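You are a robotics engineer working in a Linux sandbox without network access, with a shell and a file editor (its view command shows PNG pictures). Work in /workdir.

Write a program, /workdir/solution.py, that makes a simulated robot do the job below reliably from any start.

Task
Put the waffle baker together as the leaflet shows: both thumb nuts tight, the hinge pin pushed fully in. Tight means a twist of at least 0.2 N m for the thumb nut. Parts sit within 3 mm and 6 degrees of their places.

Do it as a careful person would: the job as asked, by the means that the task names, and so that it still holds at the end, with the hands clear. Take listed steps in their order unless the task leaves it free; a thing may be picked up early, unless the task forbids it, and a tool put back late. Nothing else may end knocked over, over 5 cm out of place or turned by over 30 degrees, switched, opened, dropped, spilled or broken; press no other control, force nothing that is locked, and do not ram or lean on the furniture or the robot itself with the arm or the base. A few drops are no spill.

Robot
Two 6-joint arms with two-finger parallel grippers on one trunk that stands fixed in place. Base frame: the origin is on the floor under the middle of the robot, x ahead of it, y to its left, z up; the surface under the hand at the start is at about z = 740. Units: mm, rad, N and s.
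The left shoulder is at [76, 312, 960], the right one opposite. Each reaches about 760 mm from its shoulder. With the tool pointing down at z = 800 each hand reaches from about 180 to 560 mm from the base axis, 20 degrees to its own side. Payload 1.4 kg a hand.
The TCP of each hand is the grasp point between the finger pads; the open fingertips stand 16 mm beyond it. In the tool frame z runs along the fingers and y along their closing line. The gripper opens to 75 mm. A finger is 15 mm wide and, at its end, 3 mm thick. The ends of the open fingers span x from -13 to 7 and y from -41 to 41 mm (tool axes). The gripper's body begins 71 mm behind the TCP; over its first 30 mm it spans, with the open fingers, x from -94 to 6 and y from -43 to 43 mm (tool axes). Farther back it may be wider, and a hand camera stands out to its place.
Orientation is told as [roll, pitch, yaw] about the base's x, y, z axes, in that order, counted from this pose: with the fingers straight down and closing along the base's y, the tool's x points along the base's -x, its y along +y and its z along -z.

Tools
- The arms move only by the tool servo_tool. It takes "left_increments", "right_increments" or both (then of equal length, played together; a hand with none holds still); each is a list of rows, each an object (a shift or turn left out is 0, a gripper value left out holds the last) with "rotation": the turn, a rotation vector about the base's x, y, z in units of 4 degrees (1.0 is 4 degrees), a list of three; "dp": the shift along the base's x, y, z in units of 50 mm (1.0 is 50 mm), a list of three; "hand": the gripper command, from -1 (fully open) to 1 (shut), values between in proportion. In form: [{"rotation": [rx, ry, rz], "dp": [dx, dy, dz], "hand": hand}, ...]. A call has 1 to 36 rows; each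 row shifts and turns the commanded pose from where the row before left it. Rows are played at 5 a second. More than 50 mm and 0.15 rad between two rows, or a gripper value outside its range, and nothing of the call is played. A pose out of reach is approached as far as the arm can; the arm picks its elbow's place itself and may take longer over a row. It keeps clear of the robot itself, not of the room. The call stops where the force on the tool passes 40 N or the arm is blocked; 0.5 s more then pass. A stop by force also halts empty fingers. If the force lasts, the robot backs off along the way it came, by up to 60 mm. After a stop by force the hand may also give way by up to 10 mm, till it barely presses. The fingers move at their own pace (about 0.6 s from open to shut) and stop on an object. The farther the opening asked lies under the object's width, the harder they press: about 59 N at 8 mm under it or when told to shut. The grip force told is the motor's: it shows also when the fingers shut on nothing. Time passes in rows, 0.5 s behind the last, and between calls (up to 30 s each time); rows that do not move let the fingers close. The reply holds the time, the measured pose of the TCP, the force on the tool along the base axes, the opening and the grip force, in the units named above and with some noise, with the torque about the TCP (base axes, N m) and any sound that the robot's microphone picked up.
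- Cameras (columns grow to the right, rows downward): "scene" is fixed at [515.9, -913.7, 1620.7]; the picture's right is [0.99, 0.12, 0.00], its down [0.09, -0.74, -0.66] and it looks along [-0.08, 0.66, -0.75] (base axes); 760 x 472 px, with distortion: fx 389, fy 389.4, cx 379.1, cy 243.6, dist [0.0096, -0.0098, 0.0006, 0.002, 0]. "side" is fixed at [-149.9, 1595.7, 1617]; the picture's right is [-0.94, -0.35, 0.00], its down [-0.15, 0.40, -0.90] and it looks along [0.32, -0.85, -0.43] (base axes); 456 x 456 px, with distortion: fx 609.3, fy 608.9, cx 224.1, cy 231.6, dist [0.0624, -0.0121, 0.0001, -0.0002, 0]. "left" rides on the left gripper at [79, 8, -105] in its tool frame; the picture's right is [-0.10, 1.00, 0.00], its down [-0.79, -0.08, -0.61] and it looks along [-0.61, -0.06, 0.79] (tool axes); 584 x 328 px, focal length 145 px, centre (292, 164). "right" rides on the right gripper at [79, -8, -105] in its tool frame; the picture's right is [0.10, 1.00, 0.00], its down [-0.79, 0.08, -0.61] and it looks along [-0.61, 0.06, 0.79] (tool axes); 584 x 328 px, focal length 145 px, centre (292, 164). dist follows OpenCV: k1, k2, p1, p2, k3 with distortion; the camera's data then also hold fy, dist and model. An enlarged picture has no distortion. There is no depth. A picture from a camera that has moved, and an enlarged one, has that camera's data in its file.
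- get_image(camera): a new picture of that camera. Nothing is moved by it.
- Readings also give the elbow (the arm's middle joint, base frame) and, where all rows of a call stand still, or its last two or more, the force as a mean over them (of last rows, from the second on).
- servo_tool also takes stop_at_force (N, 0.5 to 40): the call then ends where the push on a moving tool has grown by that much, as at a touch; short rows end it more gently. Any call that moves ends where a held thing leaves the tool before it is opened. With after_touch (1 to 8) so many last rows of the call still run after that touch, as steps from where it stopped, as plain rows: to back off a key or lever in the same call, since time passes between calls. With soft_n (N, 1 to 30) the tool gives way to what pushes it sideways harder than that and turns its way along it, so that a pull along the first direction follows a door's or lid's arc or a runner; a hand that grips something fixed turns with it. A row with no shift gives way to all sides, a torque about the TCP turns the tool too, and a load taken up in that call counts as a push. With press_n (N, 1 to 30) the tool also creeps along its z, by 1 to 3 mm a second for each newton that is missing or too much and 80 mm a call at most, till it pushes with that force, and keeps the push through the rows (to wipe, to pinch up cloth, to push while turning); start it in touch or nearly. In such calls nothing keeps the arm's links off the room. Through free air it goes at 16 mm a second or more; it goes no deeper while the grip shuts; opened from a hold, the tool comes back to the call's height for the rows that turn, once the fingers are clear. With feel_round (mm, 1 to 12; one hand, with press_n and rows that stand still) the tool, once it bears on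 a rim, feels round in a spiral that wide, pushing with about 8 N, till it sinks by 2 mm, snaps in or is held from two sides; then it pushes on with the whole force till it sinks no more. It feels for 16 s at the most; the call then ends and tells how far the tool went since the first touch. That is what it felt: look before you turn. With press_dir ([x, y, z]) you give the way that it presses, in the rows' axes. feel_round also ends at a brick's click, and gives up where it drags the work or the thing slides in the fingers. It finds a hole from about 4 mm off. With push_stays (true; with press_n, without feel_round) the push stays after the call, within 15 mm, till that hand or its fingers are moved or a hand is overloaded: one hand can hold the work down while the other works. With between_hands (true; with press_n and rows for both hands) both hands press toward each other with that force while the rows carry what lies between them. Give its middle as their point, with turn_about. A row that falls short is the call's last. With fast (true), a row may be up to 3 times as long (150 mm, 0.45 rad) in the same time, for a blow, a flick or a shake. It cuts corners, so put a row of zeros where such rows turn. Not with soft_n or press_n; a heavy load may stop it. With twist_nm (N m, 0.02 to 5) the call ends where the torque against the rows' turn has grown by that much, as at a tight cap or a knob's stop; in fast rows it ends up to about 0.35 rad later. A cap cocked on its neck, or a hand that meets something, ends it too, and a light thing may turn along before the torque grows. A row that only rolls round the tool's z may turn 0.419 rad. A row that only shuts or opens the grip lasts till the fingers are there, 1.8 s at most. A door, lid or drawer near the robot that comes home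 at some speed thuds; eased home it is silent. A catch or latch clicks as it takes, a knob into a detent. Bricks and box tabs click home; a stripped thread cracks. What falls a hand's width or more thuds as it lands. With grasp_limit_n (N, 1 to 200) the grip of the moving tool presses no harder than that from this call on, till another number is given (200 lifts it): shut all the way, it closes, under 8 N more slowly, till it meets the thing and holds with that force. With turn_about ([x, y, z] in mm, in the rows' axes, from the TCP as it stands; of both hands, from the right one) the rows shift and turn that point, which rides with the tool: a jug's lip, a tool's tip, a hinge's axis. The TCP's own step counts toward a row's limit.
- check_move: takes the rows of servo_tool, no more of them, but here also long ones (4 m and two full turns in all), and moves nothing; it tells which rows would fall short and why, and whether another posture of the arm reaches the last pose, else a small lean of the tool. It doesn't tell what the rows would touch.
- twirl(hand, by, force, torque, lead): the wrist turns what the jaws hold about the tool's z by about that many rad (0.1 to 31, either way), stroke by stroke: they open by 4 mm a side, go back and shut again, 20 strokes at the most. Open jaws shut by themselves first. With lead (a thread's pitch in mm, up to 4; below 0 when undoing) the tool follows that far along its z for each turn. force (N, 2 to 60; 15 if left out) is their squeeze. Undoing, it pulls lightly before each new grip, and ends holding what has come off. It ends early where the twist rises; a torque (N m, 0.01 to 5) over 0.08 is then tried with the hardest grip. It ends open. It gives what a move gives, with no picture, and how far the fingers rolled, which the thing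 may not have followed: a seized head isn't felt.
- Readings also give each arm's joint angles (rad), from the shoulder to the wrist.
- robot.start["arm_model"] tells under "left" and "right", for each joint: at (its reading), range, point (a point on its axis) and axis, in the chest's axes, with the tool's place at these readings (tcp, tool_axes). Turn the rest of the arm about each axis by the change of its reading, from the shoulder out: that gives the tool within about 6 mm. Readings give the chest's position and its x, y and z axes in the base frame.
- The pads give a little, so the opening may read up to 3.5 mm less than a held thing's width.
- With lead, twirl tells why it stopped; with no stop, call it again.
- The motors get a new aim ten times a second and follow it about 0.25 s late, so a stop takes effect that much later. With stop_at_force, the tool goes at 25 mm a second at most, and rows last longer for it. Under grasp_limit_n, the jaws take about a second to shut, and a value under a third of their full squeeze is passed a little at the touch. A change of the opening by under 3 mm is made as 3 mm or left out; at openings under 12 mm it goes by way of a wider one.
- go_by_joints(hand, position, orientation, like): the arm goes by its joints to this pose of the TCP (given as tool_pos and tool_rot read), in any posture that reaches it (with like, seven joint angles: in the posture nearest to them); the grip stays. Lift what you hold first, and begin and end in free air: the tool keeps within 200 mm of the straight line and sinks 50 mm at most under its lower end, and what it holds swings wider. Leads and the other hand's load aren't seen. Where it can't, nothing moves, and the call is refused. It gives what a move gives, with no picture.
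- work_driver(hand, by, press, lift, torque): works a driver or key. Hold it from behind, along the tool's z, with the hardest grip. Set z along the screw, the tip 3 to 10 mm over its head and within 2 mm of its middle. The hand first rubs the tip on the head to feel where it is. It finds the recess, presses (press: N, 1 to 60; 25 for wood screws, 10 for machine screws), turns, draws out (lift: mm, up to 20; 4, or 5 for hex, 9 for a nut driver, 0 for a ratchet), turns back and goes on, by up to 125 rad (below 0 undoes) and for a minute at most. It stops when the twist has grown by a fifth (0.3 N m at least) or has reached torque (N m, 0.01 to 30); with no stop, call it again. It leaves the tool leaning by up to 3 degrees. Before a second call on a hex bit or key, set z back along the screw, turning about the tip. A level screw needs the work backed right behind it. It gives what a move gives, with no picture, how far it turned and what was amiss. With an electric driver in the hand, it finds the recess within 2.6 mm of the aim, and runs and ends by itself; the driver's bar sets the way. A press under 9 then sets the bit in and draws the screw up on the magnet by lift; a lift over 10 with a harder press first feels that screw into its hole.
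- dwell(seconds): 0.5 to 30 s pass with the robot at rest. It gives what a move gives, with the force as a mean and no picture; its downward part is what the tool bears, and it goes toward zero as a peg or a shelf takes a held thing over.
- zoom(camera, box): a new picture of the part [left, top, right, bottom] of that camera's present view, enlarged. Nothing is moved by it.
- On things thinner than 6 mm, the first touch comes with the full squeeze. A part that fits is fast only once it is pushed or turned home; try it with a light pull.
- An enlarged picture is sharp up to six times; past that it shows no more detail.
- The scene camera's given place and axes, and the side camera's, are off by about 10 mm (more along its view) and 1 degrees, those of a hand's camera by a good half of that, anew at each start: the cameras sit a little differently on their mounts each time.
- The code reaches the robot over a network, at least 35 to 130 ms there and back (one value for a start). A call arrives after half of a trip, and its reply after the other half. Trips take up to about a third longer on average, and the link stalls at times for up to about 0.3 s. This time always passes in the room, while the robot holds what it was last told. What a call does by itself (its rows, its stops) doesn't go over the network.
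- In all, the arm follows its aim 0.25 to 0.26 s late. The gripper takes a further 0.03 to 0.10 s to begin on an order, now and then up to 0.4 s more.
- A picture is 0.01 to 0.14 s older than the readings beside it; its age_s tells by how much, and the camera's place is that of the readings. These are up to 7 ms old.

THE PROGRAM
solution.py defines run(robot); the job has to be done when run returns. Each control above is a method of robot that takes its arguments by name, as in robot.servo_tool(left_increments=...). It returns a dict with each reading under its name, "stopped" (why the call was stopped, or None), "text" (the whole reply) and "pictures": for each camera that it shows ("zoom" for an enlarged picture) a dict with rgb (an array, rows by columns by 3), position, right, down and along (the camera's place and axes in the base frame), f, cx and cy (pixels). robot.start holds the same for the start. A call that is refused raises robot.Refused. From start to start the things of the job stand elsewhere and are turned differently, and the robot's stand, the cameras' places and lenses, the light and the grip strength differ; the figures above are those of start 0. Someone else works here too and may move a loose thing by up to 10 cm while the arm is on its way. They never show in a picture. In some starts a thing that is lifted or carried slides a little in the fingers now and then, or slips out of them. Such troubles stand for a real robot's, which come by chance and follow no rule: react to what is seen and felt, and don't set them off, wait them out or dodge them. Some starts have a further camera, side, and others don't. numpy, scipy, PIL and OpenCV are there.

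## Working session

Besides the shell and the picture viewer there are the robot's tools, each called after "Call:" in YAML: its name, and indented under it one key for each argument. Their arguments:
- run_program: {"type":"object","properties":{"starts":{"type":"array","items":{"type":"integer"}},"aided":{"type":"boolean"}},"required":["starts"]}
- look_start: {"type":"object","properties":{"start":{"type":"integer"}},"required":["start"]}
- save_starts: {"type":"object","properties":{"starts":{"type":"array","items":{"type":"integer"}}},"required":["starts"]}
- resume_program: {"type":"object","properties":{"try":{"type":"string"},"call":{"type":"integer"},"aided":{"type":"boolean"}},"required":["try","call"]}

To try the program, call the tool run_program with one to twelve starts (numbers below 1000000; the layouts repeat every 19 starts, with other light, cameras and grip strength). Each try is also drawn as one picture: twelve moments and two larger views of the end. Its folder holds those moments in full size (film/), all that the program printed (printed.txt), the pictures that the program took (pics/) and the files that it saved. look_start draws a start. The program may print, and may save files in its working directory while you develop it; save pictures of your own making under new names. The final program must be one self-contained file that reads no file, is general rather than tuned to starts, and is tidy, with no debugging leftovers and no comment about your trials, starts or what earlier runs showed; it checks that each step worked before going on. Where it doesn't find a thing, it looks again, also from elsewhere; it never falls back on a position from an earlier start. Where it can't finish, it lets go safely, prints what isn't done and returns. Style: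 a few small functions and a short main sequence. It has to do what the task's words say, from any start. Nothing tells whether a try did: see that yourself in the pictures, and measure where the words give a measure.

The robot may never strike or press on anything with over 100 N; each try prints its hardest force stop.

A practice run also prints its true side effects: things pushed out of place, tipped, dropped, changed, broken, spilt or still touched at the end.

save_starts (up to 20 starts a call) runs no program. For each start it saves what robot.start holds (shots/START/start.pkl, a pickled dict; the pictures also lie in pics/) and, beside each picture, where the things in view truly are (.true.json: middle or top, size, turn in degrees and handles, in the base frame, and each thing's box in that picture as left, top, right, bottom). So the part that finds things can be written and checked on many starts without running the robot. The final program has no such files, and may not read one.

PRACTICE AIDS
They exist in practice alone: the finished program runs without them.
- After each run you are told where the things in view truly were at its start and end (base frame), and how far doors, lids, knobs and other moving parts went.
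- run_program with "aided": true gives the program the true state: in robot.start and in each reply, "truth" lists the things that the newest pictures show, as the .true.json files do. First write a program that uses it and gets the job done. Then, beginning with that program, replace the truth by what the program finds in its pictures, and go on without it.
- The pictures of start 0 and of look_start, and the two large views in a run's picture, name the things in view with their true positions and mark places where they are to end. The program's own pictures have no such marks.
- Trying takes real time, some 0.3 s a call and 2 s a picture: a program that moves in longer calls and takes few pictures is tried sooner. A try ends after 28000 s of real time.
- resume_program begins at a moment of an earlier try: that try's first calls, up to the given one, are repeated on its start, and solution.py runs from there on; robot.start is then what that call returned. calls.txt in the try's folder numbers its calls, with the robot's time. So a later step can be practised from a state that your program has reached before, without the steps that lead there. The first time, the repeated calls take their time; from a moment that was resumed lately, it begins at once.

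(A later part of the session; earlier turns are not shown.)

```bash
cd /workdir && cat src/00_geometry.py src/10_kinematics.py src/20_shapes.py
```

```text
"""Assembles the waffle baker: drip ring, grid, two thumb nuts, lid, hinge pin.

Edge models of the parts are fitted to enlarged pictures from the hand cameras. One Kalman filter holds the
poses of the parts and the errors of the arms, so every look also calibrates the arm that took it.
Poses are 4 x 4 matrices; lengths are in mm, and angles in rad unless they are called degrees.
"""
import itertools

import cv2
import numpy as np
from scipy.spatial.transform import Rotation

inv, norm = np.linalg.inv, np.linalg.norm
X, Y, Z = np.eye(3)
DEG = np.pi / 180
TABLE = 740.0


class Trouble(Exception):
    """A step has not worked."""


# ---------------------------------------------------------------- poses

def unit(v):
    return v / np.maximum(norm(v, axis=-1, keepdims=True), 1e-9)


def pose(rot=np.eye(3), at=(0, 0, 0)):
    T = np.eye(4)
    T[:3, :3], T[:3, 3] = rot, at
    return T


def shift(x=0.0, y=0.0, z=0.0):
    return pose(at=(x, y, z))


def turn(axis, angle, about=(0, 0, 0)):
    rot = cv2.Rodrigues(np.asarray(axis, float) * angle)[0]
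    return pose(rot, about - rot @ about)


def spins(step, axis=Z):
    return np.array([turn(axis, degrees * DEG) for degrees in range(0, 360, step)])


def apply(T, points):
    return np.asarray(points, float) @ T[:3, :3].T + T[:3, 3]


def exp(twist):
    return pose(cv2.Rodrigues(np.asarray(twist[3:], float))[0], twist[:3])


def log(T):
    return np.r_[T[:3, 3], Rotation.from_matrix(T[:3, :3]).as_rotvec()]


def gap(start, end):
    """The shift and the turn, in the room's axes, that lead from one pose to another."""
    return np.r_[end[:3, 3] - start[:3, 3], Rotation.from_matrix(end[:3, :3] @ start[:3, :3].T).as_rotvec()]


def moved(T, step):
    return pose(exp(step)[:3, :3] @ T[:3, :3], T[:3, 3] + step[:3])


def heading(T):
    return np.arctan2(T[1, 0], T[0, 0])


def around(points, margin):
    return (np.reshape(points, (-1, 1, 3)) + margin * np.r_[np.eye(3), -np.eye(3)]).reshape(-1, 3)


DOWN = turn(Y, np.pi)


# ---------------------------------------------------------------- kinematics
# A posture is: swing, shoulder, elbow, wrist pitch, wrist side, roll. All zero is arm straight up, tool down from it.

UPPER, FORE, WRIST = 264.0, np.hypot(245, 60), 74.0
FORE_BEND = np.arctan2(245, 60)
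TCP_OFFSET = np.array([44.0, 0, 166.3])
JOINT_LOW = np.array([-2.5, -1.53, 0.3, -1.53, -1.53, -2.05])
JOINT_HIGH = np.array([2.5, 2.05, 2.7, 1.53, 1.53, 2.05])
JOINT_AXES = np.array([Z, Y, Y, Y, X, Z])


def joint_frames(root, posture):
    """The frames of the six joints and, last, of the TCP."""
    swing, shoulder, elbow, pitch, side, roll = posture
    frames = [pose(at=root) @ turn(Z, swing)]
    frames.append(frames[-1] @ shift(20) @ turn(Y, shoulder))
    frames.append(frames[-1] @ shift(z=UPPER) @ turn(Y, elbow))
    frames.append(frames[-1] @ shift(z=FORE) @ turn(Y, pitch - np.pi / 2 - FORE_BEND))
    frames.append(frames[-1] @ shift(z=-WRIST) @ turn(X, side))
    frames.append(frames[-1] @ turn(Z, roll))
    return frames + [frames[-1] @ DOWN @ shift(*TCP_OFFSET)]


def postures(root, poses, least_bend=-np.inf):
    """The posture for each pose of the TCP. Where that is out of reach, the elbow's bend sinks below zero if it may."""
    rot = poses[..., :3, :3]
    centre = poses[..., :3, 3] - rot @ TCP_OFFSET - root
    swing = np.arctan2(centre[..., 1], centre[..., 0])
    out = np.stack([np.cos(swing), np.sin(swing), 0 * swing], -1)
    across = np.cross(Z, out)
    along, (x_across, y_across, z_across) = rot[..., 2], np.einsum('...i,...ij->j...', across, rot)
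    lean = np.arctan2((along * out).sum(-1), -along[..., 2])
    r = (centre * out).sum(-1) - 20 - WRIST * np.sin(lean)
    z = centre[..., 2] + WRIST * np.cos(lean)
    cosine = (r * r + z * z - UPPER ** 2 - FORE ** 2) / (2 * UPPER * FORE)
    elbow = np.maximum(np.arccos(np.clip(cosine, -1, 1)) - np.maximum(cosine - 1, 0), least_bend)
    shoulder = np.arctan2(r, z) - np.arctan2(FORE * np.sin(elbow), UPPER + FORE * np.cos(elbow))
    pitch = np.pi / 2 + FORE_BEND - lean - shoulder - elbow
    side = np.arcsin(np.clip(z_across, -1, 1))
    return np.stack([swing, shoulder, elbow, pitch, side, np.arctan2(-x_across, y_across)], -1)


def joint_room(posture):
    """How far a posture is from the nearest joint limit."""
    return np.minimum(posture - JOINT_LOW, JOINT_HIGH - posture).min(-1)



# ---------------------------------------------------------------- shapes

class Shape:
    """Edge points to look for, and solids that hide things and stand in the way.

    Its tint, a mix of red, green and blue, is stronger at the tinted points than at the plain ones.
    """

    def __init__(self, tint=None, tinted=None, plain=None):
        self.edges, self.boxes, self.rods = np.zeros((0, 10)), [], []
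        self.tint, self.tinted, self.plain = tint, tinted, plain

    def edge(self, points, along, radius=0, outward=(0, 0, 0)):
        """With a radius, the points lie on the axis of a round bar, or of a rounded corner that faces outward."""
        along, outward = (unit(np.broadcast_to(v, points.shape)) for v in (along, outward))
        for side in (radius, -radius) if radius else (0,):
            self.edges = np.r_[self.edges, np.c_[points, along, outward, np.full(len(points), side)]]

    def line(self, start, end, count, *rounding):
        way = np.subtract(end, start)
        self.edge(start + np.outer(0.05 + 0.9 * (np.arange(count) + 0.5) / max(count, 1), way), way, *rounding)

    def circle(self, centre, radius, count, axis=2):
        angle = 2 * np.pi * (np.arange(count)[:, None] + 0.5) / max(count, 1)
        u, v = np.eye(3)[axis - 2], np.eye(3)[axis - 1]
        self.edge(centre + radius * (np.cos(angle) * u + np.sin(angle) * v), np.cos(angle) * v - np.sin(angle) * u)

    def box(self, low, high, counts=(0, 0, 0), radius=0):
        self.boxes.append((np.add(low, 0.3 * radius), np.add(high, -0.3 * radius)))
        self.wires(np.add(low, radius), np.add(high, -radius), counts, radius)

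    def wires(self, low, high, counts, radius=0):
        for corner in sorted(set(itertools.product(*zip(low, high)))):
            for axis in np.flatnonzero(np.equal(corner, low)):
                along = np.arange(3) == axis
                self.line(corner, np.where(along, high, corner), counts[axis],
                          radius, np.where(np.equal(corner, low), -1, 1) * ~along)

    def rod(self, start, length, radius, counts=(0, 0, 0), axis=2, bore=0):
        """A cylinder or tube; counts are the edge points along it, round its start and round its end."""
        end = start + length * np.eye(3)[axis]
        self.rods.append((np.array(start, float), length, radius, axis, bore))
        self.line(start, end, counts[0], radius)
        for centre, count in ((start, counts[1]), (end, counts[2])):
            self.circle(centre, radius, count, axis)
            self.circle(centre, bore, count if bore else 0, axis)

    def outline(self, eye):
        points, along, outward, radius = np.split(self.edges, (3, 6, 9), 1)
        aside = np.sign(radius) * unit(np.cross(along, points - eye))
        real = (aside * outward).sum(1) >= 0.7 * norm(outward, axis=1) * norm(aside, axis=1)
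        return (points + abs(radius) * aside)[real], along[real]

    def hides(self, points, eye, skin=0.35):
        """Which points lie behind one of the solids."""
        rays = eye - points + 1e-6
        hidden = np.zeros(len(points), bool)
        for low, high in self.boxes:
            a, b = (low + skin - points) / rays, (high - skin - points) / rays
            hidden |= np.maximum(np.minimum(a, b).max(1), 0) < np.minimum(np.maximum(a, b).min(1), 1)
        for start, length, radius, axis, bore in self.rods:
            a, b = (start[axis] + [[skin], [length - skin]] - points[:, axis]) / rays[:, axis]
            origin, ray = np.delete(points - start, axis, 1), np.delete(rays, axis, 1)
            square = (ray * ray).sum(1)
            nearest = -(origin * ray).sum(1) / square
            miss = (origin * origin).sum(1) / square - nearest ** 2
            outer, inner = (np.sqrt(np.maximum(r * r / square - miss, 0)) for r in (radius - skin, bore and bore + skin))
            enter = np.maximum(np.maximum(np.minimum(a, b), 0), nearest - outer)
            leave = np.minimum(np.minimum(np.maximum(a, b), 1), nearest + outer)
            hidden |= (enter < leave) & ((enter < nearest - inner) | (leave > nearest + inner))
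        return hidden

    def distance(self, points):
        """How far each point is from the nearest solid."""
        beyond = [np.maximum(low - points, points - high) for low, high in self.boxes]
        for start, length, radius, axis, bore in self.rods:
            out, up = norm(np.delete(points - start, axis, -1), axis=-1), points[..., axis] - start[axis]
            beyond.append(np.stack([np.maximum(out - radius, bore - out if bore else -radius),
                                    np.maximum(-up, up - length)], -1))
        return np.min([norm(np.maximum(d, 0), axis=-1) + np.minimum(d.max(-1), 0) for d in beyond], 0)


# The baker's frame: origin on the table under the heater, x toward the hinge, y toward the post with the blind hole.
STUDS = np.array([[0, 100.0, 74], [0, -100, 74]])
HINGE = np.array([97.2, -26.9, 78.3])
PIN_TIP = np.array([67.0, 0, 0])
DARK, RED, GOLD = np.array([[-1, 0, 0], [1, -1, 0], [0, 1, -1]], np.float32)


def hoop(radius, z, count=12):
    angle = np.arange(count) * 2 * np.pi / count
    return np.c_[radius * np.cos(angle), radius * np.sin(angle), np.full(count, z)]


def base_shape():
    shape = Shape(RED, hoop(105, 22) * [0.15, 1, 1] - 125 * X, hoop(35, 50))
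    shape.box((-150, -118, 4), (118, 118, 22), (30, 30, 0), 5.5)
    shape.rod((0, 0, 22), 24, 50, (4, 30, 50))
    shape.rod((0, 0, 46), 4, 46, (0, 0, 50))
    for y in STUDS[:, 1]:
        shape.rod((0, y, 22), 28, 8, (6, 0, 16))
        shape.rod((0, y, 50), 24, 2.9, (8, 0, 0))
        shape.circle((0, y, 74), 2.3, 6)
    shape.box((89.5, -26.9, 22), (110.1, -17.2, 89), (5, 3, 10))
    shape.box((89.5, 17.2, 22), (110.1, 33.6, 89), (5, 4, 10))
    for y in (-26.9, -17.2, 17.2):
        shape.circle((HINGE[0], y, HINGE[2]), 4.7, 10, axis=1)
    return shape


def ring_shape():
    shape = Shape()
    shape.rod((0, 0, 0), 20, 87, (3, 0, 70), bore=84)
    shape.rod((0, 0, 0), 3, 85, bore=51.1)
    shape.rod((0, 0, 0), 11, 54.1, (0, 0, 50), bore=51.1)
    for radius, z in ((87, 0), (84, 3), (51.1, 0)):
        shape.circle((0, 0, z), radius, 50)
    return shape


def grid_shape():
    shape = Shape(DARK, hoop(55, 12, 20), hoop(100, 0))
    shape.rod((0, 0, 0), 18, 70, (3, 0, 70), bore=66)
    shape.rod((0, 0, 0), 8, 70, (0, 50, 0))
    for low, high, hole in ((69, 113, 100), (-113, -69, -100)):
        shape.box((-12.9, low, 0), (12.9, high, 9.7), (8, 10, 2))
        shape.circle((0, hole, 9.7), 3.9, 16)
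    shape.wires((-1.7, -65, 14.5), (1.7, 65, 14.5), (0, 16, 0))
    shape.wires((-65, -1.7, 14.5), (65, 1.7, 14.5), (16, 0, 0))
    for x, y in itertools.product((-57, -42, -27, -12, 12, 27, 42, 57), repeat=2):
        if np.hypot(x, y) < 59:
            shape.wires((x - 3.7, y - 3.7, 14), (x + 3.7, y + 3.7, 14), (1, 1, 0))
    return shape


def lid_shape():
    shape = Shape(DARK, hoop(5, 56, 6), hoop(55, 28))
    shape.rod((0, 0, 0), 21, 75, (3, 70, 70))
    shape.rod((0, 0, 21), 7, 60)
    shape.rod((0, 0, 28), 7, 40)
    shape.box((71, -15.9, 5.5), (107.3, 15.9, 24.6), (12, 10, 4))
    for y in (-15.9, 15.9):
        shape.circle((97, y, 15), 4.7, 10, axis=1)
    shape.box((-40.3, -9.3, 47), (49.2, 9.3, 61), (24, 6, 3), 2)
    return shape


def nut_shape():
    shape = Shape(GOLD, hoop(10, 11), np.r_[hoop(34, 17, 5), -hoop(34, 17, 5), [38 * Z, -38 * Z]] + 11 * Z)
    shape.rod((0, 0, 6.3), 12.7, 13.1, (7, 30, 30))
    shape.rod((0, 0, 0), 6.3, 8, (3, 16, 0))
    for z in (0, 19):
        shape.circle((0, 0, z), 3.1, 10)
    return shape


def pin_shape():
    """The origin is in the middle of the head, and x runs toward the tip."""
    shape = Shape(DARK, hoop(5, 0, 6), hoop(21, 0))
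    shape.rod((-10.5, 0, 0), 21.1, 8.75, (12, 28, 28), axis=0)
    shape.rod((10.6, 0, 0), 51.4, 3.85, (20, 0, 14), axis=0)
    shape.circle(PIN_TIP, 1.7, 6, axis=0)
    return shape


def board_shape():
    """The white board that the small parts lie on or near."""
    shape = Shape(-DARK, hoop(35, 8), hoop(100, 0))
    shape.box((-75, -50, 0), (75, 50, 8), (24, 16, 0), 1)
    return shape


# The corners of a finger in the tool's frame, y counted from its pad: first along its outline as the camera sees it.
FINGER = np.array([[3, 23.9, -46], [5, 7.2, -10], [7, 1.1, 16], [7, 0, 16], [-8.5, -0.3, 14.2], [-63, 3, -46],
                   [8, 4.5, -62], [3, 28, -58], [-94, 4, -56], [-94, 28, -62]])


def fingers(width):
    return [(FINGER + [0, width / 2, 0]) * [1, side, 1] for side in (1, -1)]


def finger_shape(width):
    shape = Shape()
    for corners in fingers(width):
        for start, count in ((0, 12), (1, 12), (2, 2), (3, 3), (4, 12)):
            shape.line(corners[start], corners[start + 1], count)
    return shape
```

```bash
cd /workdir && cat src/30_vision.py src/40_belief.py
```

```text
# ---------------------------------------------------------------- fitting a shape to a picture

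RANDOM = np.random.default_rng(0)


def sample(image, pixels):
    return cv2.remap(image, pixels.astype(np.float32), None, cv2.INTER_LINEAR, borderMode=cv2.BORDER_REPLICATE)


class View:
    """A picture from a hand camera, prepared for finding edges. Poses here are in the camera's frame."""

    def __init__(self, picture, hands):
        self.rgb, self.focal = picture['rgb'], picture['f']
        self.centre = np.array([picture['cx'], picture['cy']]) - 0.5
        self.light = cv2.GaussianBlur(np.log(self.rgb + np.float32(20)), (0, 0), 0.8)
        self.depths = self.hand_depths(hands)
        du, dv = (cv2.Sobel(self.light, -1, *order, scale=1 / 8) for order in ((1, 0), (0, 1)))
        strength = (du * du + dv * dv).mean(2)
        self.grain = max(np.sqrt(np.median(strength)), 0.004)
        nearby = cv2.dilate(strength, np.ones((5, 5), np.uint8))
        self.directions = {0: np.dstack([(du * du - dv * dv).mean(2), (2 * du * dv).mean(2)])
                           * ((self.depths > 0) / (nearby + (4 * self.grain) ** 2))[..., None]}

    def pixels(self, points):
        return points[..., :2] * (self.focal / np.maximum(points[..., 2:], 1)) + self.centre

    def hand_depths(self, hands):
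        """How far the camera sees at each pixel before it meets a hand; zero at the border and for its own hand."""
        depths = np.zeros(self.rgb.shape[:2], np.float32)
        depths[3:-3, 3:-3] = 2000
        for tool, width, own in hands:
            body = list(itertools.product((8, -40 if own else -94), (-66, 66), (-54, -125)))
            for corners in (apply(tool, corners) for corners in fingers(width) + [body]):
                if own or corners[:, 2].min() > 20:
                    hull, depth = cv2.convexHull(self.pixels(corners).astype(np.int32)), 0 if own else corners[3, 2]
                    covered = cv2.fillConvexPoly(np.zeros(depths.shape, np.uint8), hull, 1)
                    cv2.polylines(covered, [hull], True, 1, int(self.focal / 70) + 2)
                    np.minimum(depths, depth, out=depths, where=covered > 0)
        return depths

    def in_sight(self, points):
        return (20 < points[:, 2]) & (points[:, 2] < sample(self.depths, self.pixels(points)[None])[0])

    def shows(self, shape, place):
        """The share of the shape that lies in the picture and beside the hands."""
        return self.in_sight(apply(place, shape.edges[:, :3])).mean()

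    def edges(self, shape, place, others=()):
        """The shape's edge points that can be seen, and their normals in the picture."""
        eye = inv(place)[:3, 3]
        points, along = shape.outline(eye)
        seen = apply(place, points)
        pixels = self.pixels(seen)
        shown = self.in_sight(seen)
        for solid, where in [(shape, place), *others]:
            if shown.any():
                shown[shown] = ~solid.hides(apply(inv(where), seen[shown]), inv(where)[:3, 3])
        tangents = unit(self.pixels(apply(place, points + 0.1 * along)) - pixels)
        return points[shown], tangents[shown] @ [[0, 1], [-1, 0]]

    def bias(self, shape, place, others):
        """The covariance of a fitted pose that comes from edges lying a little off where the shape has them."""
        points = np.r_[self.edges(shape, place, others)[0], np.eye(3)]
        middle, size = points.mean(0), norm(points.std(0))
        ways = np.r_[0.25 * np.eye(6)[:3], [np.r_[0.3 / size * (middle - inv(place)[:3, 3]), 0, 0, 0]],
                     0.2 / size * np.c_[np.cross(middle, np.eye(3)), np.eye(3)]]
        return ways.T @ ways

    def agreement(self, place, points, normals, twists, blur):
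        """For each small change of the pose, how well the picture's edges run like the shape's: up to about 1."""
        if blur not in self.directions:
            self.directions[blur] = cv2.GaussianBlur(self.directions[0], (0, 0), blur) * np.hypot(1, blur)
        motions = np.concatenate([np.broadcast_to(np.eye(3)[:, None], (3, len(points), 3)),
                                  np.cross(np.eye(3)[:, None], points)]) @ place[:3, :3].T
        seen = (twists.astype(np.float32) @ motions.reshape(6, -1).astype(np.float32)).reshape(len(twists), -1, 3)
        found = sample(self.directions[blur], self.pixels(seen + apply(place, points).astype(np.float32)))
        doubled = np.c_[normals[:, 0] ** 2 - normals[:, 1] ** 2, 2 * normals.prod(1)]
        return np.minimum(np.einsum('npk,pk->np', found, doubled), 1).mean(1)

    def contrast(self, shape, place, shifts):
        """For each shift of the shape, how clearly its tint stands out: up to 0.5."""
        if shape.tint is None:
            return np.full(len(shifts), 0.5)
        tinted, plain = (sample(self.light, self.pixels(apply(place, points + shifts[:, None]))) @ shape.tint
                         for points in (shape.tinted, shape.plain))
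        return np.clip(tinted.mean(1) - np.sort(plain)[:, -3], 0, 0.5)

    def leverage(self, place, points, normals):
        """How many pixels each edge point moves along its normal for a change of the pose."""
        seen = apply(place, points)
        push = np.c_[normals, -(normals * seen[:, :2]).sum(1) / seen[:, 2]] * self.focal / seen[:, 2:] @ place[:3, :3]
        return np.c_[push, np.cross(points, push)]

    def offsets(self, pixels, normals, reach):
        """How far along each normal the picture's edge lies, and whether there is one."""
        steps = np.arange(-reach - 1, reach + 1.1, 0.5)
        track = pixels[:, None] + steps[:, None] * normals[:, None]
        profile = sum(sample(self.light, track + side * normals[:, None, ::-1] * [1, -1]) for side in (-1.5, 0, 1.5)) / 3
        slope = np.sqrt(((profile[:, 2:] - profile[:, :-2]) ** 2).mean(2))
        before, here, after = slope[:, :-2], slope[:, 1:-1], slope[:, 2:]
        peaks = (here > before) & (here >= after) & (here > 2 * self.grain)
        merit = peaks * np.sqrt(here) * np.exp(-1.4 * (steps[2:-2] / reach) ** 2)
        best = np.arange(len(pixels)), merit.argmax(1)
        between = 0.25 * (before - after)[best] / np.minimum((before - 2 * here + after)[best], -1e-9)
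        return steps[2:-2][best[1]] + between, merit[best] > 0


def rough_fits(view, shape, guess, spread, others):
    """Searches the likely poses, coarse to fine, and gives the few best as changes of the guess."""
    points, normals = view.edges(shape, guess, others)
    if len(points) < 12:
        return []
    points, normals = (a[::len(points) // 150 + 1] for a in (points, normals))
    leverage, sure = view.leverage(guess, points, normals), inv(spread)
    stiffness = leverage.T @ leverage / len(points)
    coarsest = min(0.6 * np.sqrt(np.trace(stiffness @ spread)), 0.12 * norm(view.pixels(apply(guess, points)).std(0)))
    best, scatter = np.zeros((1, 6)), 1.5 * spread
    for blur in [blur for blur in (8, 5, 3, 2) if blur < coarsest] + [1.5, 1]:
        near, anywhere = (RANDOM.normal(size=(1500, 6)) @ np.linalg.cholesky(cov).T for cov in (scatter, spread))
        twists = np.r_[best, RANDOM.choice(best, 1500) + near, anywhere * RANDOM.uniform(0, 1.2, (1500, 1))]
        merit = view.agreement(guess, points, normals, twists, blur) - 0.004 * (twists @ sure * twists).sum(1)
        best, scatter = twists[np.argsort(-merit)[:60]], inv(sure + stiffness / (0.6 * blur) ** 2)
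    kept = []
    for twist in best:
        if all((twist - other) @ stiffness @ (twist - other) > 4 for other in kept):
            kept.append(twist)
    return kept[:3] + [np.zeros(6)]


def fine_fit(view, shape, guess, spread, others, twist):
    """Draws the edge points onto the nearest edges. Gives the quality of the fit, the pose and its covariance."""
    place, sure, expected = guess @ exp(twist), inv(spread), len(view.edges(shape, guess, others)[0])
    for reach in (4, 3, 2.5, 2, 2):
        points, normals = view.edges(shape, place, others)
        if len(points) < 12:
            return 0.0, guess, spread
        offset, found = view.offsets(view.pixels(apply(place, points)), normals, reach)
        leverage, twist, step = view.leverage(place, points, normals), log(inv(guess) @ place), np.zeros(6)
        noise = np.hypot(0.4, 0.2 * view.focal / place[2, 3]) * np.sqrt(max(len(points) / 25, 1))
        for width in (reach, 0.6 * reach, 0.5 * reach, 0.5 * reach):
            weighted = leverage.T * found / (1 + ((offset - leverage @ step) / width) ** 2) ** 2 / noise ** 2
            left = inv(sure + weighted @ leverage)
            step = left @ (weighted @ offset - sure @ twist)
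        place = place @ exp(step)
    quality = view.agreement(place, points, normals, np.zeros((1, 6)), 0)[0]
    return quality * len(points) / (max(len(points), expected) + 6) - 0.003 * twist @ sure @ twist, place, left


def fit(view, shape, guess, spread, others=()):
    fits = [fine_fit(view, shape, guess, spread, others, twist)
            for twist in rough_fits(view, shape, guess, spread, others)]
    return max(fits, key=lambda found: found[0], default=(0.0, guess, spread))


# ---------------------------------------------------------------- what is known

SEEN = 0.27  # the quality of a fit from which on it is believed


def doubt(mm, degrees):
    return np.r_[np.broadcast_to(mm, 3), np.broadcast_to(degrees, 3) * DEG]


class Belief:
    """A Kalman filter over the errors of the arms and the poses of the parts."""

    def __init__(self):
        self.mean, self.cov = np.zeros(0), np.zeros((0, 0))

    def add(self, sigma):
        self.mean, self.cov = np.pad(self.mean, (0, 6)), np.pad(self.cov, (0, 6))
        slots = slice(len(self.mean) - 6, len(self.mean))
        self.fade(slots, 0, sigma)
        return slots

    def fade(self, slots, kept, sigma, ways=np.eye(6)):
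        self.mean[slots] *= kept
        self.cov[slots] *= kept
        self.cov[:, slots] *= kept
        self.cov[slots, slots] += ways.T * np.square(sigma) @ ways

    def slopes(self, predict):
        back, rows = inv(predict()), []
        for i in range(len(self.mean)):
            self.mean[i] += 1e-5
            change = back @ predict()
            self.mean[i] -= 1e-5
            rows.append(change[(0, 1, 2, 2, 0, 1), (3, 3, 3, 1, 2, 0)] / 1e-5)
        return np.transpose(rows)

    def spread(self, predict):
        slopes = self.slopes(predict)
        return slopes @ self.cov @ slopes.T

    def learn(self, predict, place, left, spread):
        """Takes in that a predicted pose has turned out to be this place, with only so much left of its spread."""
        slopes, before = self.slopes(predict), self.mean.copy()
        gain = self.cov @ slopes.T @ inv(spread)
        for _ in range(3):
            self.mean[:] = before + gain @ (log(inv(predict()) @ place) + slopes @ (self.mean - before))
        self.cov -= gain @ (spread - left) @ gain.T
        self.cov = (self.cov + self.cov.T) / 2


class Part:
    """A thing on the table, or one that goes with its holder: an arm, or the baker's base once it is mounted."""

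    def __init__(self, belief, name, shape):
        self.belief, self.name, self.shape = belief, name, shape
        self.slots = belief.add(np.ones(6))
        self.matters = np.arange(6) != {'ring': 5, 'nut': 5, 'pin': 3}.get(name)  # all but a round part's spin
        self.anchor, self.holder, self.route, self.mishaps = None, None, None, 0

    @property
    def known(self):
        return self.anchor is not None

    @property
    def held(self):
        return isinstance(self.holder, Arm)

    @property
    def pose(self):
        own = self.anchor @ exp(self.belief.mean[self.slots])
        return self.holder.pose @ own if self.holder else own

    def expect(self, place, sigma, holder=None):
        """Starts afresh from a guess."""
        self.anchor, self.holder = inv(holder.pose) @ place if holder else place, holder
        self.loosen(sigma, kept=0)

    def loosen(self, sigma, kept=1):
        """The part may have shifted and turned by this much, z being upright. A held one turns between the fingertips."""
        ways = np.kron(np.eye(2), (turn(Z, -heading(self.pose)) @ self.pose)[:3, :3])
        ways[3:, :3] = self.held * np.cross(inv(self.anchor)[:3, 3], ways[3:, 3:])
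        self.belief.fade(self.slots, kept, sigma, ways * self.matters)

    def frame(self, margin):
        return around(apply(self.pose, self.shape.edges[:, :3]), margin)
```

```bash
cd /workdir && cat src/50_arm.py src/60_looking.py src/70_planning.py
```

```text
# ---------------------------------------------------------------- an arm and its camera

JOINT_ERROR = np.array([1.5, 1.5, 1.5, 2.5, 2.5, 2.5]) * DEG
JOINT_DRIFT = np.array([0.15, 0.2, 0.2, 0.3, 0.3, 0.3]) * DEG
EMPTY = 0.8  # shut fingers that hold nothing read less than this


def camera_pose(picture):
    left, _, right = np.linalg.svd(np.c_[picture['right'], picture['down'], picture['along']])
    return pose(left @ right, picture['position'])


class Arm:
    """Moves are asked for in true poses; reading and aim are in the motors' terms, which are some degrees off."""

    def __init__(self, robot, belief, side):
        self.robot, self.belief, self.side = robot, belief, side
        self.sign = 1 if side == 'left' else -1
        self.root = robot.start['chest position'] + np.array([60.0, 300 * self.sign, 0])
        self.offsets, self.drift, self.lens = (belief.add(s) for s in (JOINT_ERROR, JOINT_DRIFT, doubt(5, 0.6)))
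        self.read(robot.start)
        self.aim, self.other, self.reply, self.stops = self.reading, None, None, 0
        self.mount = inv(self.reading) @ camera_pose(robot.start['pictures'][side])
        self.wide = robot.start['pictures'][side]

    def read(self, reply):
        angles, at = reply[self.side + '_tool_rot'], reply[self.side + '_tool_pos']
        self.reading = pose(Rotation.from_euler('xyz', angles).as_matrix(), at) @ DOWN
        self.posture = postures(self.root, self.reading)
        self.width, self.force = reply[self.side + '_width'], np.array(reply[self.side + '_wrist_force'])
        self.torque = np.array(reply[self.side + '_torque'])

    @property
    def errors(self):
        return self.belief.mean[self.offsets] + self.belief.mean[self.drift]

    @property
    def pose(self):
        return joint_frames(self.root, self.posture + self.errors)[-1]

    @property
    def commanded(self):
        return joint_frames(self.root, postures(self.root, self.aim) + self.errors)[-1]

    @property
    def camera(self):
        return self.pose @ self.mount @ exp(self.belief.mean[self.lens])

    def snap(self, points, masked=True):
        """An enlarged picture that frames these points."""
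        size = np.array(self.wide['rgb'].shape[1::-1], float)
        seen = apply(inv(self.camera), points)
        pixels = np.clip(seen[:, :2] / np.maximum(seen[:, 2:], 1) * self.wide['f'] + size / 2, 0, size)
        half = size / 2 * np.clip((np.ptp(pixels, axis=0) / size).max(), 1 / 6, 0.99)
        middle = np.clip((pixels.min(0) + pixels.max(0)) / 2, half + 0.01, size - half - 0.01)
        picture = self.robot.zoom(camera=self.side, box=np.r_[middle - half, middle + half].tolist())['pictures']['zoom']
        self.reading = camera_pose(picture) @ inv(self.mount)
        self.posture = postures(self.root, self.reading)
        return View(picture, [(inv(self.camera) @ arm.pose, arm.width, arm is self) for arm in (self, self.other) if masked])

    def unsettle(self, amount):
        """The changing part of the joints' error is forgotten as the posture changes, and any move adds backlash."""
        self.belief.fade(self.drift, np.exp(-amount), JOINT_DRIFT * np.sqrt(1.15 - np.exp(-2 * amount)))

    def posture_for(self, tool):
        """What the joints read when the tool is truly there, or as near as they allow."""
        low, high = JOINT_LOW + 0.02, JOINT_HIGH - 0.02
        return np.clip(postures(self.root, tool, low[2] + self.errors[2]) - self.errors, low, high)

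    def sweep(self, start, end, fineness=1):
        """The poses of the tool on the way from one posture to another."""
        count = int(np.ceil(fineness * norm((end - start) * [16, 9, 9, 7, 7, 8])))
        return np.array([joint_frames(self.root, posture + self.errors)[-1] for posture in np.linspace(start, end, count + 1)])

    def rows(self, path, width=None):
        """The rows that lead through these poses, or that stand still for the fingers where a width is given instead."""
        rows = []
        for tool in path:
            if np.isscalar(tool):
                rows += [{'hand': 1 - 2 * tool / 75}, {}]
                continue
            aim = joint_frames(self.root, self.posture_for(tool))[-1]
            step, self.aim = gap(self.aim, aim), aim
            count = int(max(norm(step[:3]) / 45, norm(step[3:]) / 0.145)) + 1
            rows += [{'dp': (step[:3] / count / 50).tolist(), 'rotation': (step[3:] / count / (4 * DEG)).tolist()}] * count
        if width is not None:
            rows[0] = dict(rows[0], hand=1 - 2 * width / 75)
        return rows

    def play(self, path, width=None, **options):
        """Like all moves, it tells whether it was cut short."""
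        rows = self.rows(path, width)
        for first in range(0, len(rows), 36):
            self.reply = self.robot.servo_tool(**{self.side + '_increments': rows[first:first + 36]}, **options)
            before = self.posture
            self.read(self.reply)
            self.unsettle(norm(self.posture - before) / 2)
            if self.reply['stopped'] or 'short by' in self.reply['text']:
                self.aim, self.stops = self.reading, self.stops + 1
                return True
        self.stops = 0
        return False

    def grip(self, width, **options):
        self.play([width], **options)

    def glide(self, *targets, pace=12, **options):
        """Straight moves from the present aim, at this many mm a row."""
        path = []
        for start, end in zip((self.commanded, *targets), targets):
            way = gap(start, end)
            count = int(max(norm(way[:3]), 250 * norm(way[3:])) / pace) + 1
            path += [moved(start, way * (i + 1) / count) for i in range(count)]
        return self.play(path, **options)

    def nudge(self, step, **options):
        return self.glide(moved(self.commanded, step), **options)

    def settle(self, target, within=0.8):
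        """Goes to a pose in free air, and makes up for what the soft joints leave."""
        for gain in (1, 0.7, 0.7):
            left = gap(self.pose, target)
            if max(norm(left[:3]), 100 * norm(left[3:])) > within and self.nudge(gain * left):
                raise Trouble(f'the {self.side} hand was stopped')


# ---------------------------------------------------------------- looking for the parts

SMALL = ('nut', 'pin')
# A nut stands upright or, after a fall, leans on its boss and its rim, lies on its side or stands on its head.
LIES = {'nut': [shift(), shift(-8, 0, 6.2) @ turn(Y, 51 * DEG), shift(-12, 0, 13.1) @ turn(Y, 90 * DEG),
                shift(z=19) @ turn(Z, 210 * DEG) @ DOWN],
        'pin': [shift(z=9.6) @ turn(Y, 5.3 * DEG)]}


def rests(part, step, tumbled):
    """The poses in which a part can lie on the table under the origin, turned in steps of so many degrees."""
    return np.concatenate([shift(z=TABLE) @ spins(step if part.matters[5] or abs(lie[2, 2]) < 0.9 else 360) @ lie
                           for lie in LIES.get(part.name, [shift()])[:4 if tumbled else 1]])


def slide(view, camera, part, places, reach):
    """Slides the part over the table round each of the places. Gives where it matches best for each, the best first."""
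    step, blur = (2.5, 1.5) if part.name in SMALL else (4, 3)
    shifts, found = np.array(list(itertools.product(*[np.arange(-reach, reach + 1, step)] * 2, [0]))), []
    for place in places:
        guess, own = inv(camera) @ place, shifts @ place[:3, :3]
        points, normals = view.edges(part.shape, guess)
        if view.shows(part.shape, guess) > 0.6:
            some = slice(None, None, len(points) // 160 + 1)
            merit = view.agreement(guess, points[some], normals[some], np.c_[own, 0 * own], blur)
            merit = merit + 0.6 * view.contrast(part.shape, guess, own)
            found.append((merit.max(), shift(*shifts[merit.argmax()]) @ place))
    return [place for _, place in sorted(found, key=lambda entry: -entry[0])]


def distinct(places, count):
    kept, lever = [], (40, 0, 40)
    for place in places:
        if len(kept) < count and all(norm(apply(place, lever) - apply(other, lever)) > 20 for other in kept):
            kept.append(place)
    return kept


def candidate(view, camera, part, cells, others):
    """The best match for the part in these cells of the table: its quality and the pose."""
    tumbled, found = part.name == 'nut' and part.mishaps > 0, [(0, shift())]
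    coarse = rests(part, {'nut': 45, 'pin': 60, 'board': 90}.get(part.name, 360), tumbled)
    peaks = slide(view, camera, part, [shift(*cell) @ rest for cell in cells for rest in coarse], 30)
    for other in others:
        back = inv(other.pose)
        peaks = [peak for peak in peaks
                 if not other.shape.hides(apply(back, [[*peak[:2, 3], TABLE + 12]]), (back @ camera)[:3, 3], skin=-2)]
    places = [part.pose] if part.known else []
    for peak in distinct([shift(*peak[:2, 3]) for peak in peaks], 4):
        places += distinct(slide(view, camera, part, peak @ rests(part, 6, tumbled), 20), 8 if tumbled else 2)
    for place in places:
        quality, seen, _ = fit(view, part.shape, inv(camera) @ place, np.diag(doubt((6, 6, 9), 4) ** 2))
        whole = view.shows(part.shape, seen) > (0.95 if part.name in SMALL else 0.6)
        taken = any(other.name == part.name and norm(gap(other.pose, place)[:2]) < 23 for other in others)
        if whole and not taken and view.contrast(part.shape, seen, np.zeros((1, 3))) > 0.15:
            found.append((quality, pose((camera @ seen)[:3, :3], place[:3, 3])))
    return max(found, key=lambda entry: entry[0])


class Bench:
    """The robot's arms and the parts, as far as they are known."""

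    def __init__(self, robot):
        self.robot, self.belief = robot, Belief()
        self.left, self.right = self.arms = [Arm(robot, self.belief, side) for side in ('left', 'right')]
        self.left.other, self.right.other = self.right, self.left
        shapes = [('base', base_shape()), ('board', board_shape()), ('ring', ring_shape()), ('grid', grid_shape()),
                  ('lid', lid_shape()), ('pin', pin_shape()), ('nut', nut_shape()), ('nut', nut_shape())]
        self.parts = [Part(self.belief, *entry) for entry in shapes]
        self.base, self.board, self.ring, self.grid, self.lid, self.pin, *self.nuts = self.parts
        self.fingers = Part(self.belief, 'fingers', None)

    def others(self, *parts):
        return [part for part in self.parts if part.known and part not in parts]

    def nearest_arm(self, point):
        return self.left if point[1] > 0 else self.right

    def load(self, arm):
        return next((part for part in self.others() if part.holder is arm), None)

    def baker(self, *but):
        """The base and what is mounted on it."""
        return [part for part in self.others(*but) if self.base in (part, part.holder)]


def observe(bench, arm, view, part):
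    """Fits a part in a picture, near where it is thought to be, and learns from it. Tells whether it is there."""
    def in_camera():
        return inv(arm.camera) @ part.pose

    def attempt():
        spread = bench.belief.spread(in_camera) + view.bias(part.shape, in_camera(), others)
        return *fit(view, part.shape, in_camera(), spread, others), spread

    others = [(other.shape, inv(arm.camera) @ other.pose) for other in bench.others(part)]
    found, cov = attempt(), bench.belief.cov.copy()
    if part in bench.others(*bench.baker()):
        part.loosen(doubt(4, 10) if part.held else doubt((8, 8, 1), (1, 1, 6)))
        slid = attempt()
        if slid[0] > max(found[0], SEEN) + 0.05:
            found = slid
        else:
            bench.belief.cov = cov
    if found[0] > SEEN:
        bench.belief.learn(in_camera, *found[1:])
    return found[0] > SEEN


def look(bench, arm, *parts, at=None):
    """One picture of these parts, or of these points. Gives the parts that were seen."""
    view = arm.snap(np.concatenate([part.frame(12) for part in parts]) if at is None else at)
    parts = sorted(parts, key=lambda part: (part.held, -len(view.edges(part.shape, inv(arm.camera) @ part.pose)[0])))
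    return [part for part in parts if observe(bench, arm, view, part)]


def calibrate(bench, arm):
    """The outline of the fingers tells where the camera sits on the hand."""
    bench.fingers.expect(arm.pose, doubt(0.7, 0.7), arm)
    for width in (75, 35):
        arm.grip(width)
        bench.fingers.shape = finger_shape(arm.width)
        view = arm.snap(around(apply(arm.pose, bench.fingers.shape.edges[:, :3]), 4), masked=False)
        observe(bench, arm, view, bench.fingers)


# ---------------------------------------------------------------- moving through free air

def hand_spheres(width):
    """Points with radii that cover the fingers, the gripper's body, the wrist and the camera."""
    rows = [np.linspace([*corners[a], 0], [*corners[b], 0], 6) for corners in fingers(width)
            for a, b in ((0, 1), (1, 2), (3, 4), (4, 5), (3, 6), (0, 9), (5, 8), (4, 9))]
    rows += [np.linspace([x, -36, -79, 9], [x, 36, -79, 9], 5) for x in (-1, -30, -58, -87)]
    rows += [np.linspace([-44, 0, -115, 36], [-44, 0, -230, 45], 4), np.linspace([10, 0, -125, 12], [88, 0, -116, 24], 4)]
    return np.concatenate(rows)


def part_spheres(part, place=np.eye(4)):
    edges = part.shape.edges[::len(part.shape.edges) // 80 + 1]
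    return np.c_[apply(place, edges[:, :3]), abs(edges[:, 9])]


def body_shape():
    """The slab that the arms stand on."""
    shape = Shape()
    shape.box((-80, -455, 805), (178, 455, 885))
    for y in (-300, 300):
        shape.rod((60, y, 885), 140, 65)
    return shape


def clearance(bench, places, spheres, skip=None):
    """For each pose of the spheres, how far they stay from things, and how far above the table."""
    points = spheres[:, :3] @ np.swapaxes(places[..., :3, :3], -1, -2) + places[..., None, :3, 3]
    free = body_shape().distance(points)
    for part in bench.others(skip):
        if not part.held:
            own = apply(inv(part.pose), points)
            near = (abs(own) < abs(part.shape.edges[:, :3]).max(0) + 60).all(-1)
            free[near] = np.minimum(free[near], part.shape.distance(own[near]))
    if bench.base.known:
        x, y, z = np.moveaxis(apply(inv(bench.base.pose), points), -1, 0)
        from_leaflet = np.max([0.82 * (134 - x) + 0.57 * z, abs(y) - 320, abs(z - 155) - 120], 0)
        free = np.minimum(free, from_leaflet)
    return (free - spheres[:, 3]).min(-1), (points[..., 2] - spheres[:, 3]).min(-1) - TABLE


def travel(bench, arm, target, width=None):
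    """Up, across as low as is safe, and down to a pose in free air."""
    start, load, spheres, lowest = arm.pose, bench.load(arm), hand_spheres(max(arm.width, width or 0)), 65
    if np.min(clearance(bench, target[None], spheres, load)) < 0:
        raise Trouble(f'there is no room for the {arm.side} hand')
    if load:
        spheres, lowest = np.r_[spheres, part_spheres(load, inv(start) @ load.pose)], 15 if load.name in SMALL else 110
    for height in min(start[2, 3], target[2, 3]) + np.arange(0, 260, 10):
        ends = [arm.posture_for(shift(z=max(height - end[2, 3], 0)) @ end) for end in (start, target)]
        free, above = clearance(bench, arm.sweep(*ends, fineness=2), spheres)
        if free.min() > 22 and above.min() > lowest:
            break
    sag = postures(arm.root, arm.aim) - arm.posture
    stops = sag + [arm.posture_for(start), *ends, arm.posture_for(target)]
    if arm.glide(*np.concatenate([arm.sweep(a, b)[1:] for a, b in zip(stops, stops[1:])]), pace=34, width=width):
        raise Trouble(f'the {arm.side} hand was stopped on its way')


def park(bench, arm):
    home = shift(300, 430 * arm.sign, 1000) @ turn(Z, 0.5 * arm.sign) @ turn(Y, -0.2) @ DOWN
    if norm(gap(arm.pose, home)[:3]) > 40:
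        travel(bench, arm, home)


def vantage(bench, arm, points, distance, swerve=0, lean=0):
    """A pose from which the camera sees the points beside the fingers, as nearly as asked as there is room for."""
    spot, hand = np.mean(points, 0), hand_spheres(40)
    facing = np.arctan2(*(spot - arm.root)[1::-1]) + swerve * DEG
    choices = np.array(list(itertools.product((0, -20, 20, -40, 40), range(-30, 70, 5), (distance, distance + 60))))
    tools = np.array([shift(*spot) @ turn(Z, facing + aside * DEG) @ turn(Y, -degrees * DEG) @ DOWN
                      @ shift(0.2 * far - 79, 0, 105 - far) for aside, degrees, far in choices])
    own = apply(inv(arm.other.pose), [apply(tool, hand[:, :3]) for tool in tools])
    apart = (norm(own[:, :, None] - hand[:, :3], axis=-1) - hand[:, 3] - hand[:, 3:]).min((1, 2))
    ease = np.min([joint_room(postures(arm.root, tools)) / 0.2, clearance(bench, tools, hand)[0] / 25, apart / 70], 0)
    eyes = (tools @ arm.mount)[:, :3, 3]
    hidden = sum(sum(part.shape.hides(apply(inv(part.pose), eyes), apply(inv(part.pose), point), skin=-3)
                     for part in bench.baker() if part.name not in SMALL) > 0 for point in points)
    return tools[(np.minimum(ease, 1) - 0.1 * hidden - abs(choices - [0, lean, distance]) @ [0.002, 0.001, 0.001]).argmax()]
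```

```bash
cd /workdir && cat src/75_finding.py src/80_routes.py
```

```text
# ---------------------------------------------------------------- finding the parts

SPOTS = np.array([(x, side * y, TABLE) for side in (1, -1) for x, y in (
    (530, 60), (500, 260), (520, 500), (300, 500), (290, 300), (320, 100), (640, 200), (640, 420), (420, 400), (430, 620))])


def lay(bench, part, place):
    """Notes that a part lies about there on the table. A small one may lie on the board, or against it."""
    axis, board = 2 if part.name == 'nut' else 0, bench.board
    rest = max(rests(part, 2, True), key=lambda rest: rest[:, axis] @ place[:, axis])
    part.expect(shift(*gap(rest, place)[:2]) @ rest, doubt((8, 8, 0.3), (0.2, 0.2, 5)))
    if part.name in SMALL and not (board.known and board.shape.distance(apply(inv(board.pose), part.frame(0))).min() > 12):
        part.loosen(doubt((0, 0, 6), (0, 12 * (part is bench.pin), 0)))


def face(bench, arm, spot, distance, swerve):
    park(bench, arm.other)
    travel(bench, arm, vantage(bench, arm, [spot], distance, swerve), width=0)


def spot_parts(bench, spot, distance, parts, swerve=0):
    """Looks at the table round a spot, and notes which of the parts lie there."""
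    arm, reach = bench.nearest_arm(spot), 0.45 * distance
    face(bench, arm, spot, distance, swerve)
    cells = spot + np.array(list(itertools.product(*[np.arange(-300, 301, 60)] * 2, [0])))
    cells = cells[norm(cells - spot, axis=1) < reach + 30]
    view = arm.snap(spot + hoop(reach * (1.4 if bench.base in parts else 0.8), 0))
    for part in bench.others(*parts):
        if not part.holder and part.name not in SMALL and view.shows(part.shape, inv(arm.camera) @ part.pose) > 0.4:
            observe(bench, arm, view, part)
    for part in parts:
        quality, place = candidate(view, arm.camera, part, cells[:, :2], bench.others(part))
        lay(bench, part, place)
        if quality < (SEEN if part.name == 'nut' else 0.33) or not observe(bench, arm, view, part):
            part.anchor = None


def confirm(bench, part, swerve):
    """Looks again from nearer, straight at the place where the part has just been seen."""
    distance = {'base': 440, 'nut': 230, 'pin': 230}.get(part.name, 360)
    spot_parts(bench, np.r_[part.pose[:2, 3], TABLE], distance, [part], swerve)


def survey(bench, parts, first):
    """Looks over the table from a first spot outward, and then again from other sides, until the parts are found."""
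    first = np.r_[first[:2], TABLE]
    for swerve, spot in itertools.product((0, -30), sorted([first, *SPOTS], key=lambda spot: norm(spot - first))):
        missing = [part for part in parts if not part.known]
        if missing:
            spot_parts(bench, spot, 440, missing, swerve)
        for part in missing:
            if part.known:
                confirm(bench, part, swerve + 25)


def find_all(bench):
    survey(bench, [bench.base], (540, 10))
    if not bench.base.known:
        raise Trouble('the base is nowhere to be seen')
    survey(bench, [bench.lid, bench.grid], apply(bench.base.pose, (-50, -360, 0)))
    survey(bench, [bench.ring, bench.board, *bench.nuts, bench.pin], apply(bench.base.pose, (-80, 350, 0)))
    bench.nuts.sort(key=lambda nut: -nut.pose[1, 3] if nut.known else 0)
    say('FOUND', [p.name for p in bench.parts if p.known])


def look_again(bench, part, sigma):
    """Looks for a part that may have shifted, ever more widely and from three sides. Tells whether it is there."""
    first = bench.nearest_arm(part.pose[:3, 3])
    for arm, swerve, wider in ((first, 0, 0.3), (first, 25, 1), (first.other, 0, 1)):
        face(bench, arm, part.pose[:3, 3], 240 if part.name in SMALL else 400, swerve)
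        part.loosen(wider * sigma)
        if part in look(bench, arm, *bench.baker(part) * (part is not bench.base), part, at=part.frame(20 + wider * sigma[0])):
            return True
    return False


# ---------------------------------------------------------------- choosing grasps and places

PAD = np.array([(x, 0, z) for x in range(-60, 8) for z in range(-20, 17) if z < 23.5 + 1.1 * x and z < 15.3 + 0.11 * x]
               + [(-13, 0, 16)])


def pinch(lean, depth):
    """The tool, closing along y and leaning toward x, with the origin between its pads and its tips this far below."""
    tool = turn(Y, -lean * DEG) @ DOWN
    pad = apply(tool, PAD)
    level = pad[:, 2].min() + depth
    return shift(-pad[abs(pad[:, 2] - level) < 1.5, 0].mean(), 0, -level) @ tool


class Grasps:
    """Ways to hold a part: poses of the tool in its frame, how thick it is there, and how wide to open."""

    def __init__(self, places, leans, depth, thickness, opening):
        pinches = [pinch(lean, depth) for lean in leans]
        self.tools = np.array([place @ tool for place in places for tool in pinches])
        self.costs = np.tile((np.subtract(leans, 10) / 60) ** 2, len(places))
        self.thickness, self.opening = thickness, opening


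class Seat:
    """Where a part belongs on the base, and how it gets there.

    It comes in along `way`, is guided over the last `depth` mm, and must have its `marks` in line within `play` by then.
    It is turned to and fro by `wiggle` as it goes in, and may be let go with `slack` mm of the way left.
    """

    def __init__(self, goals, way, depth, marks, play, wiggle=0, slack=1.5):
        self.goals, self.way, self.depth, self.marks = goals, way, depth, marks
        self.play, self.wiggle, self.slack = play, wiggle, slack

    def before(self, distance):
        return shift(*-distance * self.way)


GRASPS = {
    'ring': [Grasps([spin @ shift(0, 85.5, 13) @ flip for spin in spins(15) for flip in spins(180)], range(0, 41, 10), 8.5, 3, 20)],
    'grid': [Grasps([spin @ shift(x, 0, 13) for spin in spins(90) for x in (-19, 14)], range(0, 41, 10), 3, 3.4, 7.5)],
    'lid': [Grasps(shift(6, 0, 54) @ spins(180), range(-10, 41, 5), 10, 18.5, 40)],
    'nut': [Grasps(spins(15) @ shift(z=13), range(-40, 51, 5), 8, 26, 42),
            Grasps([shift(z=12) @ over @ flip for over in spins(90, Y)[1:] for flip in spins(180)], range(-40, 51, 10), 4.5, 26, 42)],
    'pin': [Grasps(shift(-3) @ spins(180), range(-40, 41, 5), 6.5, 17, 29),
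            Grasps([shift(-1) @ turn(X, roll * DEG) @ flip for roll in (-30, -20, -10, 10, 20, 30) for flip in spins(180)],
                   range(-20, 31, 10), 5, 17, 26),
            Grasps(shift(26) @ spins(180), range(-10, 31, 10), 4.5, 7, 17)],
}
RING_SEAT = Seat(shift(z=22) @ spins(15), unit(0.06 * X - Z), 68, np.array([0 * Z, 40 * Z]), 2.5)
GRID_SEAT = Seat(shift(z=50) @ spins(180), -Z, 24, STUDS * [1, 1, 0], 0.9)
NUT_SEATS = [Seat(shift(0, y, 66) @ spins(15), -Z, 8, np.zeros((1, 3)), 0.6, wiggle=20 * DEG) for y in STUDS[:, 1]]
LID_SEAT = Seat(shift(z=63) @ spins(360), -Z, 21, np.array([0 * Z, 30 * Z, [100, 0, 15]]), 1.1)
PIN_SEAT = Seat(shift(*HINGE - 11 * Y) @ turn(Z, np.pi / 2) @ spins(5, X), Y, 56, np.array([0 * X, PIN_TIP]), 1.3, slack=35)


def strain(bench, arm, tools, part, width):
    """A cost for each pose of the tool: it grows near the joints' limits and near things, and is infinite beyond."""
    room = joint_room(postures(arm.root, tools) - arm.errors)
    cost = np.interp(room, [0.03, 0.12, 0.3, 1], [2, 0.6, 0.1, 0], left=np.inf)
    batches = np.array_split(tools[cost < np.inf], np.sum(cost < np.inf) // 3000 + 1)
    free, above = np.hstack([clearance(bench, batch, hand_spheres(width), part) for batch in batches])
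    cost[cost < np.inf] += (np.interp(free, [-4, 1, 4, 12], [6, 2, 0.3, 0], left=np.inf)
                            + np.interp(above, [-4, 1], [2, 0], left=np.inf))
    return cost


def free_places(bench, part):
    """Poses on the table where the part can be put down for a new grasp, and a cost for each."""
    step = 50 if part.name in SMALL else 70
    spots = [part.pose[:2, 3], *itertools.product(range(270, 560, step), range(-420, 421, step))]
    places = np.concatenate([shift(*spot) @ rests(part, 30, part.pose[2, 2] < 0.7) for spot in spots])
    cost = np.interp(clearance(bench, places, part_spheres(part), part)[0], [12, 50], [0.3, 0], left=np.inf)
    cost += sum(norm(places[:, :3, 3] - end.pose[:3, 3], axis=1) for end in (part, bench.base)) / 3000
    best = np.argsort(cost)[:min(np.sum(cost < np.inf), 800)]
    return places[best], cost[best]


class Route:
    """The cheapest way to bring a part to its seat, with up to two stops on the table to change hands or grasp."""

    def __init__(self, bench, part, seat):
        self.bench, self.part, self.seat = bench, part, seat
        self.stops, stop_costs = free_places(bench, part)
        holds = list(itertools.product(bench.arms, GRASPS[part.name]))
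        here, at_stops, at_seat = (np.hstack(costs) for costs in zip(*(
            (self.lying(arm, grasps.tools, grasps, part.pose[None])[0], self.lying(arm, grasps.tools, grasps, self.stops),
             self.seating(arm, grasps.tools, grasps).min(0)) for arm, grasps in holds)))
        holding = np.hstack([0.7 + grasps.costs for _, grasps in holds]) + 0.15 * part.mishaps * RANDOM.random(len(here))
        onward = holding + at_seat
        for _ in range(2):
            self.after_stops = stop_costs + (at_stops + onward).min(1)
            onward = holding + np.minimum(at_seat, (at_stops + self.after_stops[:, None]).min(0))
        if (here + onward).min() == np.inf:
            raise Trouble(f'the {part.name} is out of reach')
        choices = [(arm, grasps, tool) for arm, grasps in holds for tool in grasps.tools]
        self.arm, self.grasps, self.grasp = choices[(here + onward).argmin()]

    def lying(self, arm, tools, grasps, places):
        tools = places[:, None] @ tools
        can_lift = joint_room(postures(arm.root, shift(z=50) @ tools) - arm.errors) > 0.03
        return np.where(can_lift, strain(self.bench, arm, tools, self.part, grasps.opening), np.inf)

    def seating(self, arm, tools, grasps):
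        seat = self.seat
        places = [seat.before(seat.depth + 15) @ seat.goals, *(seat.goals @ turn(Z, a) for a in {seat.wiggle, -seat.wiggle})]
        return strain(self.bench, arm, (self.bench.base.pose @ places)[:, :, None] @ tools, self.part, grasps.thickness + 4).max(0)

    def next_place(self):
        """For the part as it now lies in the hand: its goal on the base, or None if it has to stop first, and the stop.

        A part that the hand cannot set down properly is let go just over the table.
        """
        hold = (inv(self.part.pose) @ self.arm.pose)[None]
        goals = self.seating(self.arm, hold, self.grasps)[:, 0]
        stops = self.lying(self.arm, hold, self.grasps, self.stops)[:, 0] + np.minimum(self.after_stops, 99)
        goal = self.seat.goals[goals.argmin()] if goals.min() < stops.min() else None
        if stops.min() < np.inf:
            return goal, self.stops[stops.argmin()]
        upright = shift(z=30) @ turn(Y, -15 * DEG) @ DOWN
        spots = np.array([shift(*stop[:2, 3], TABLE) for stop in self.stops])
        return goal, spots[self.lying(self.arm, upright[None], self.grasps, spots).argmin()] @ upright @ inv(hold[0])
```

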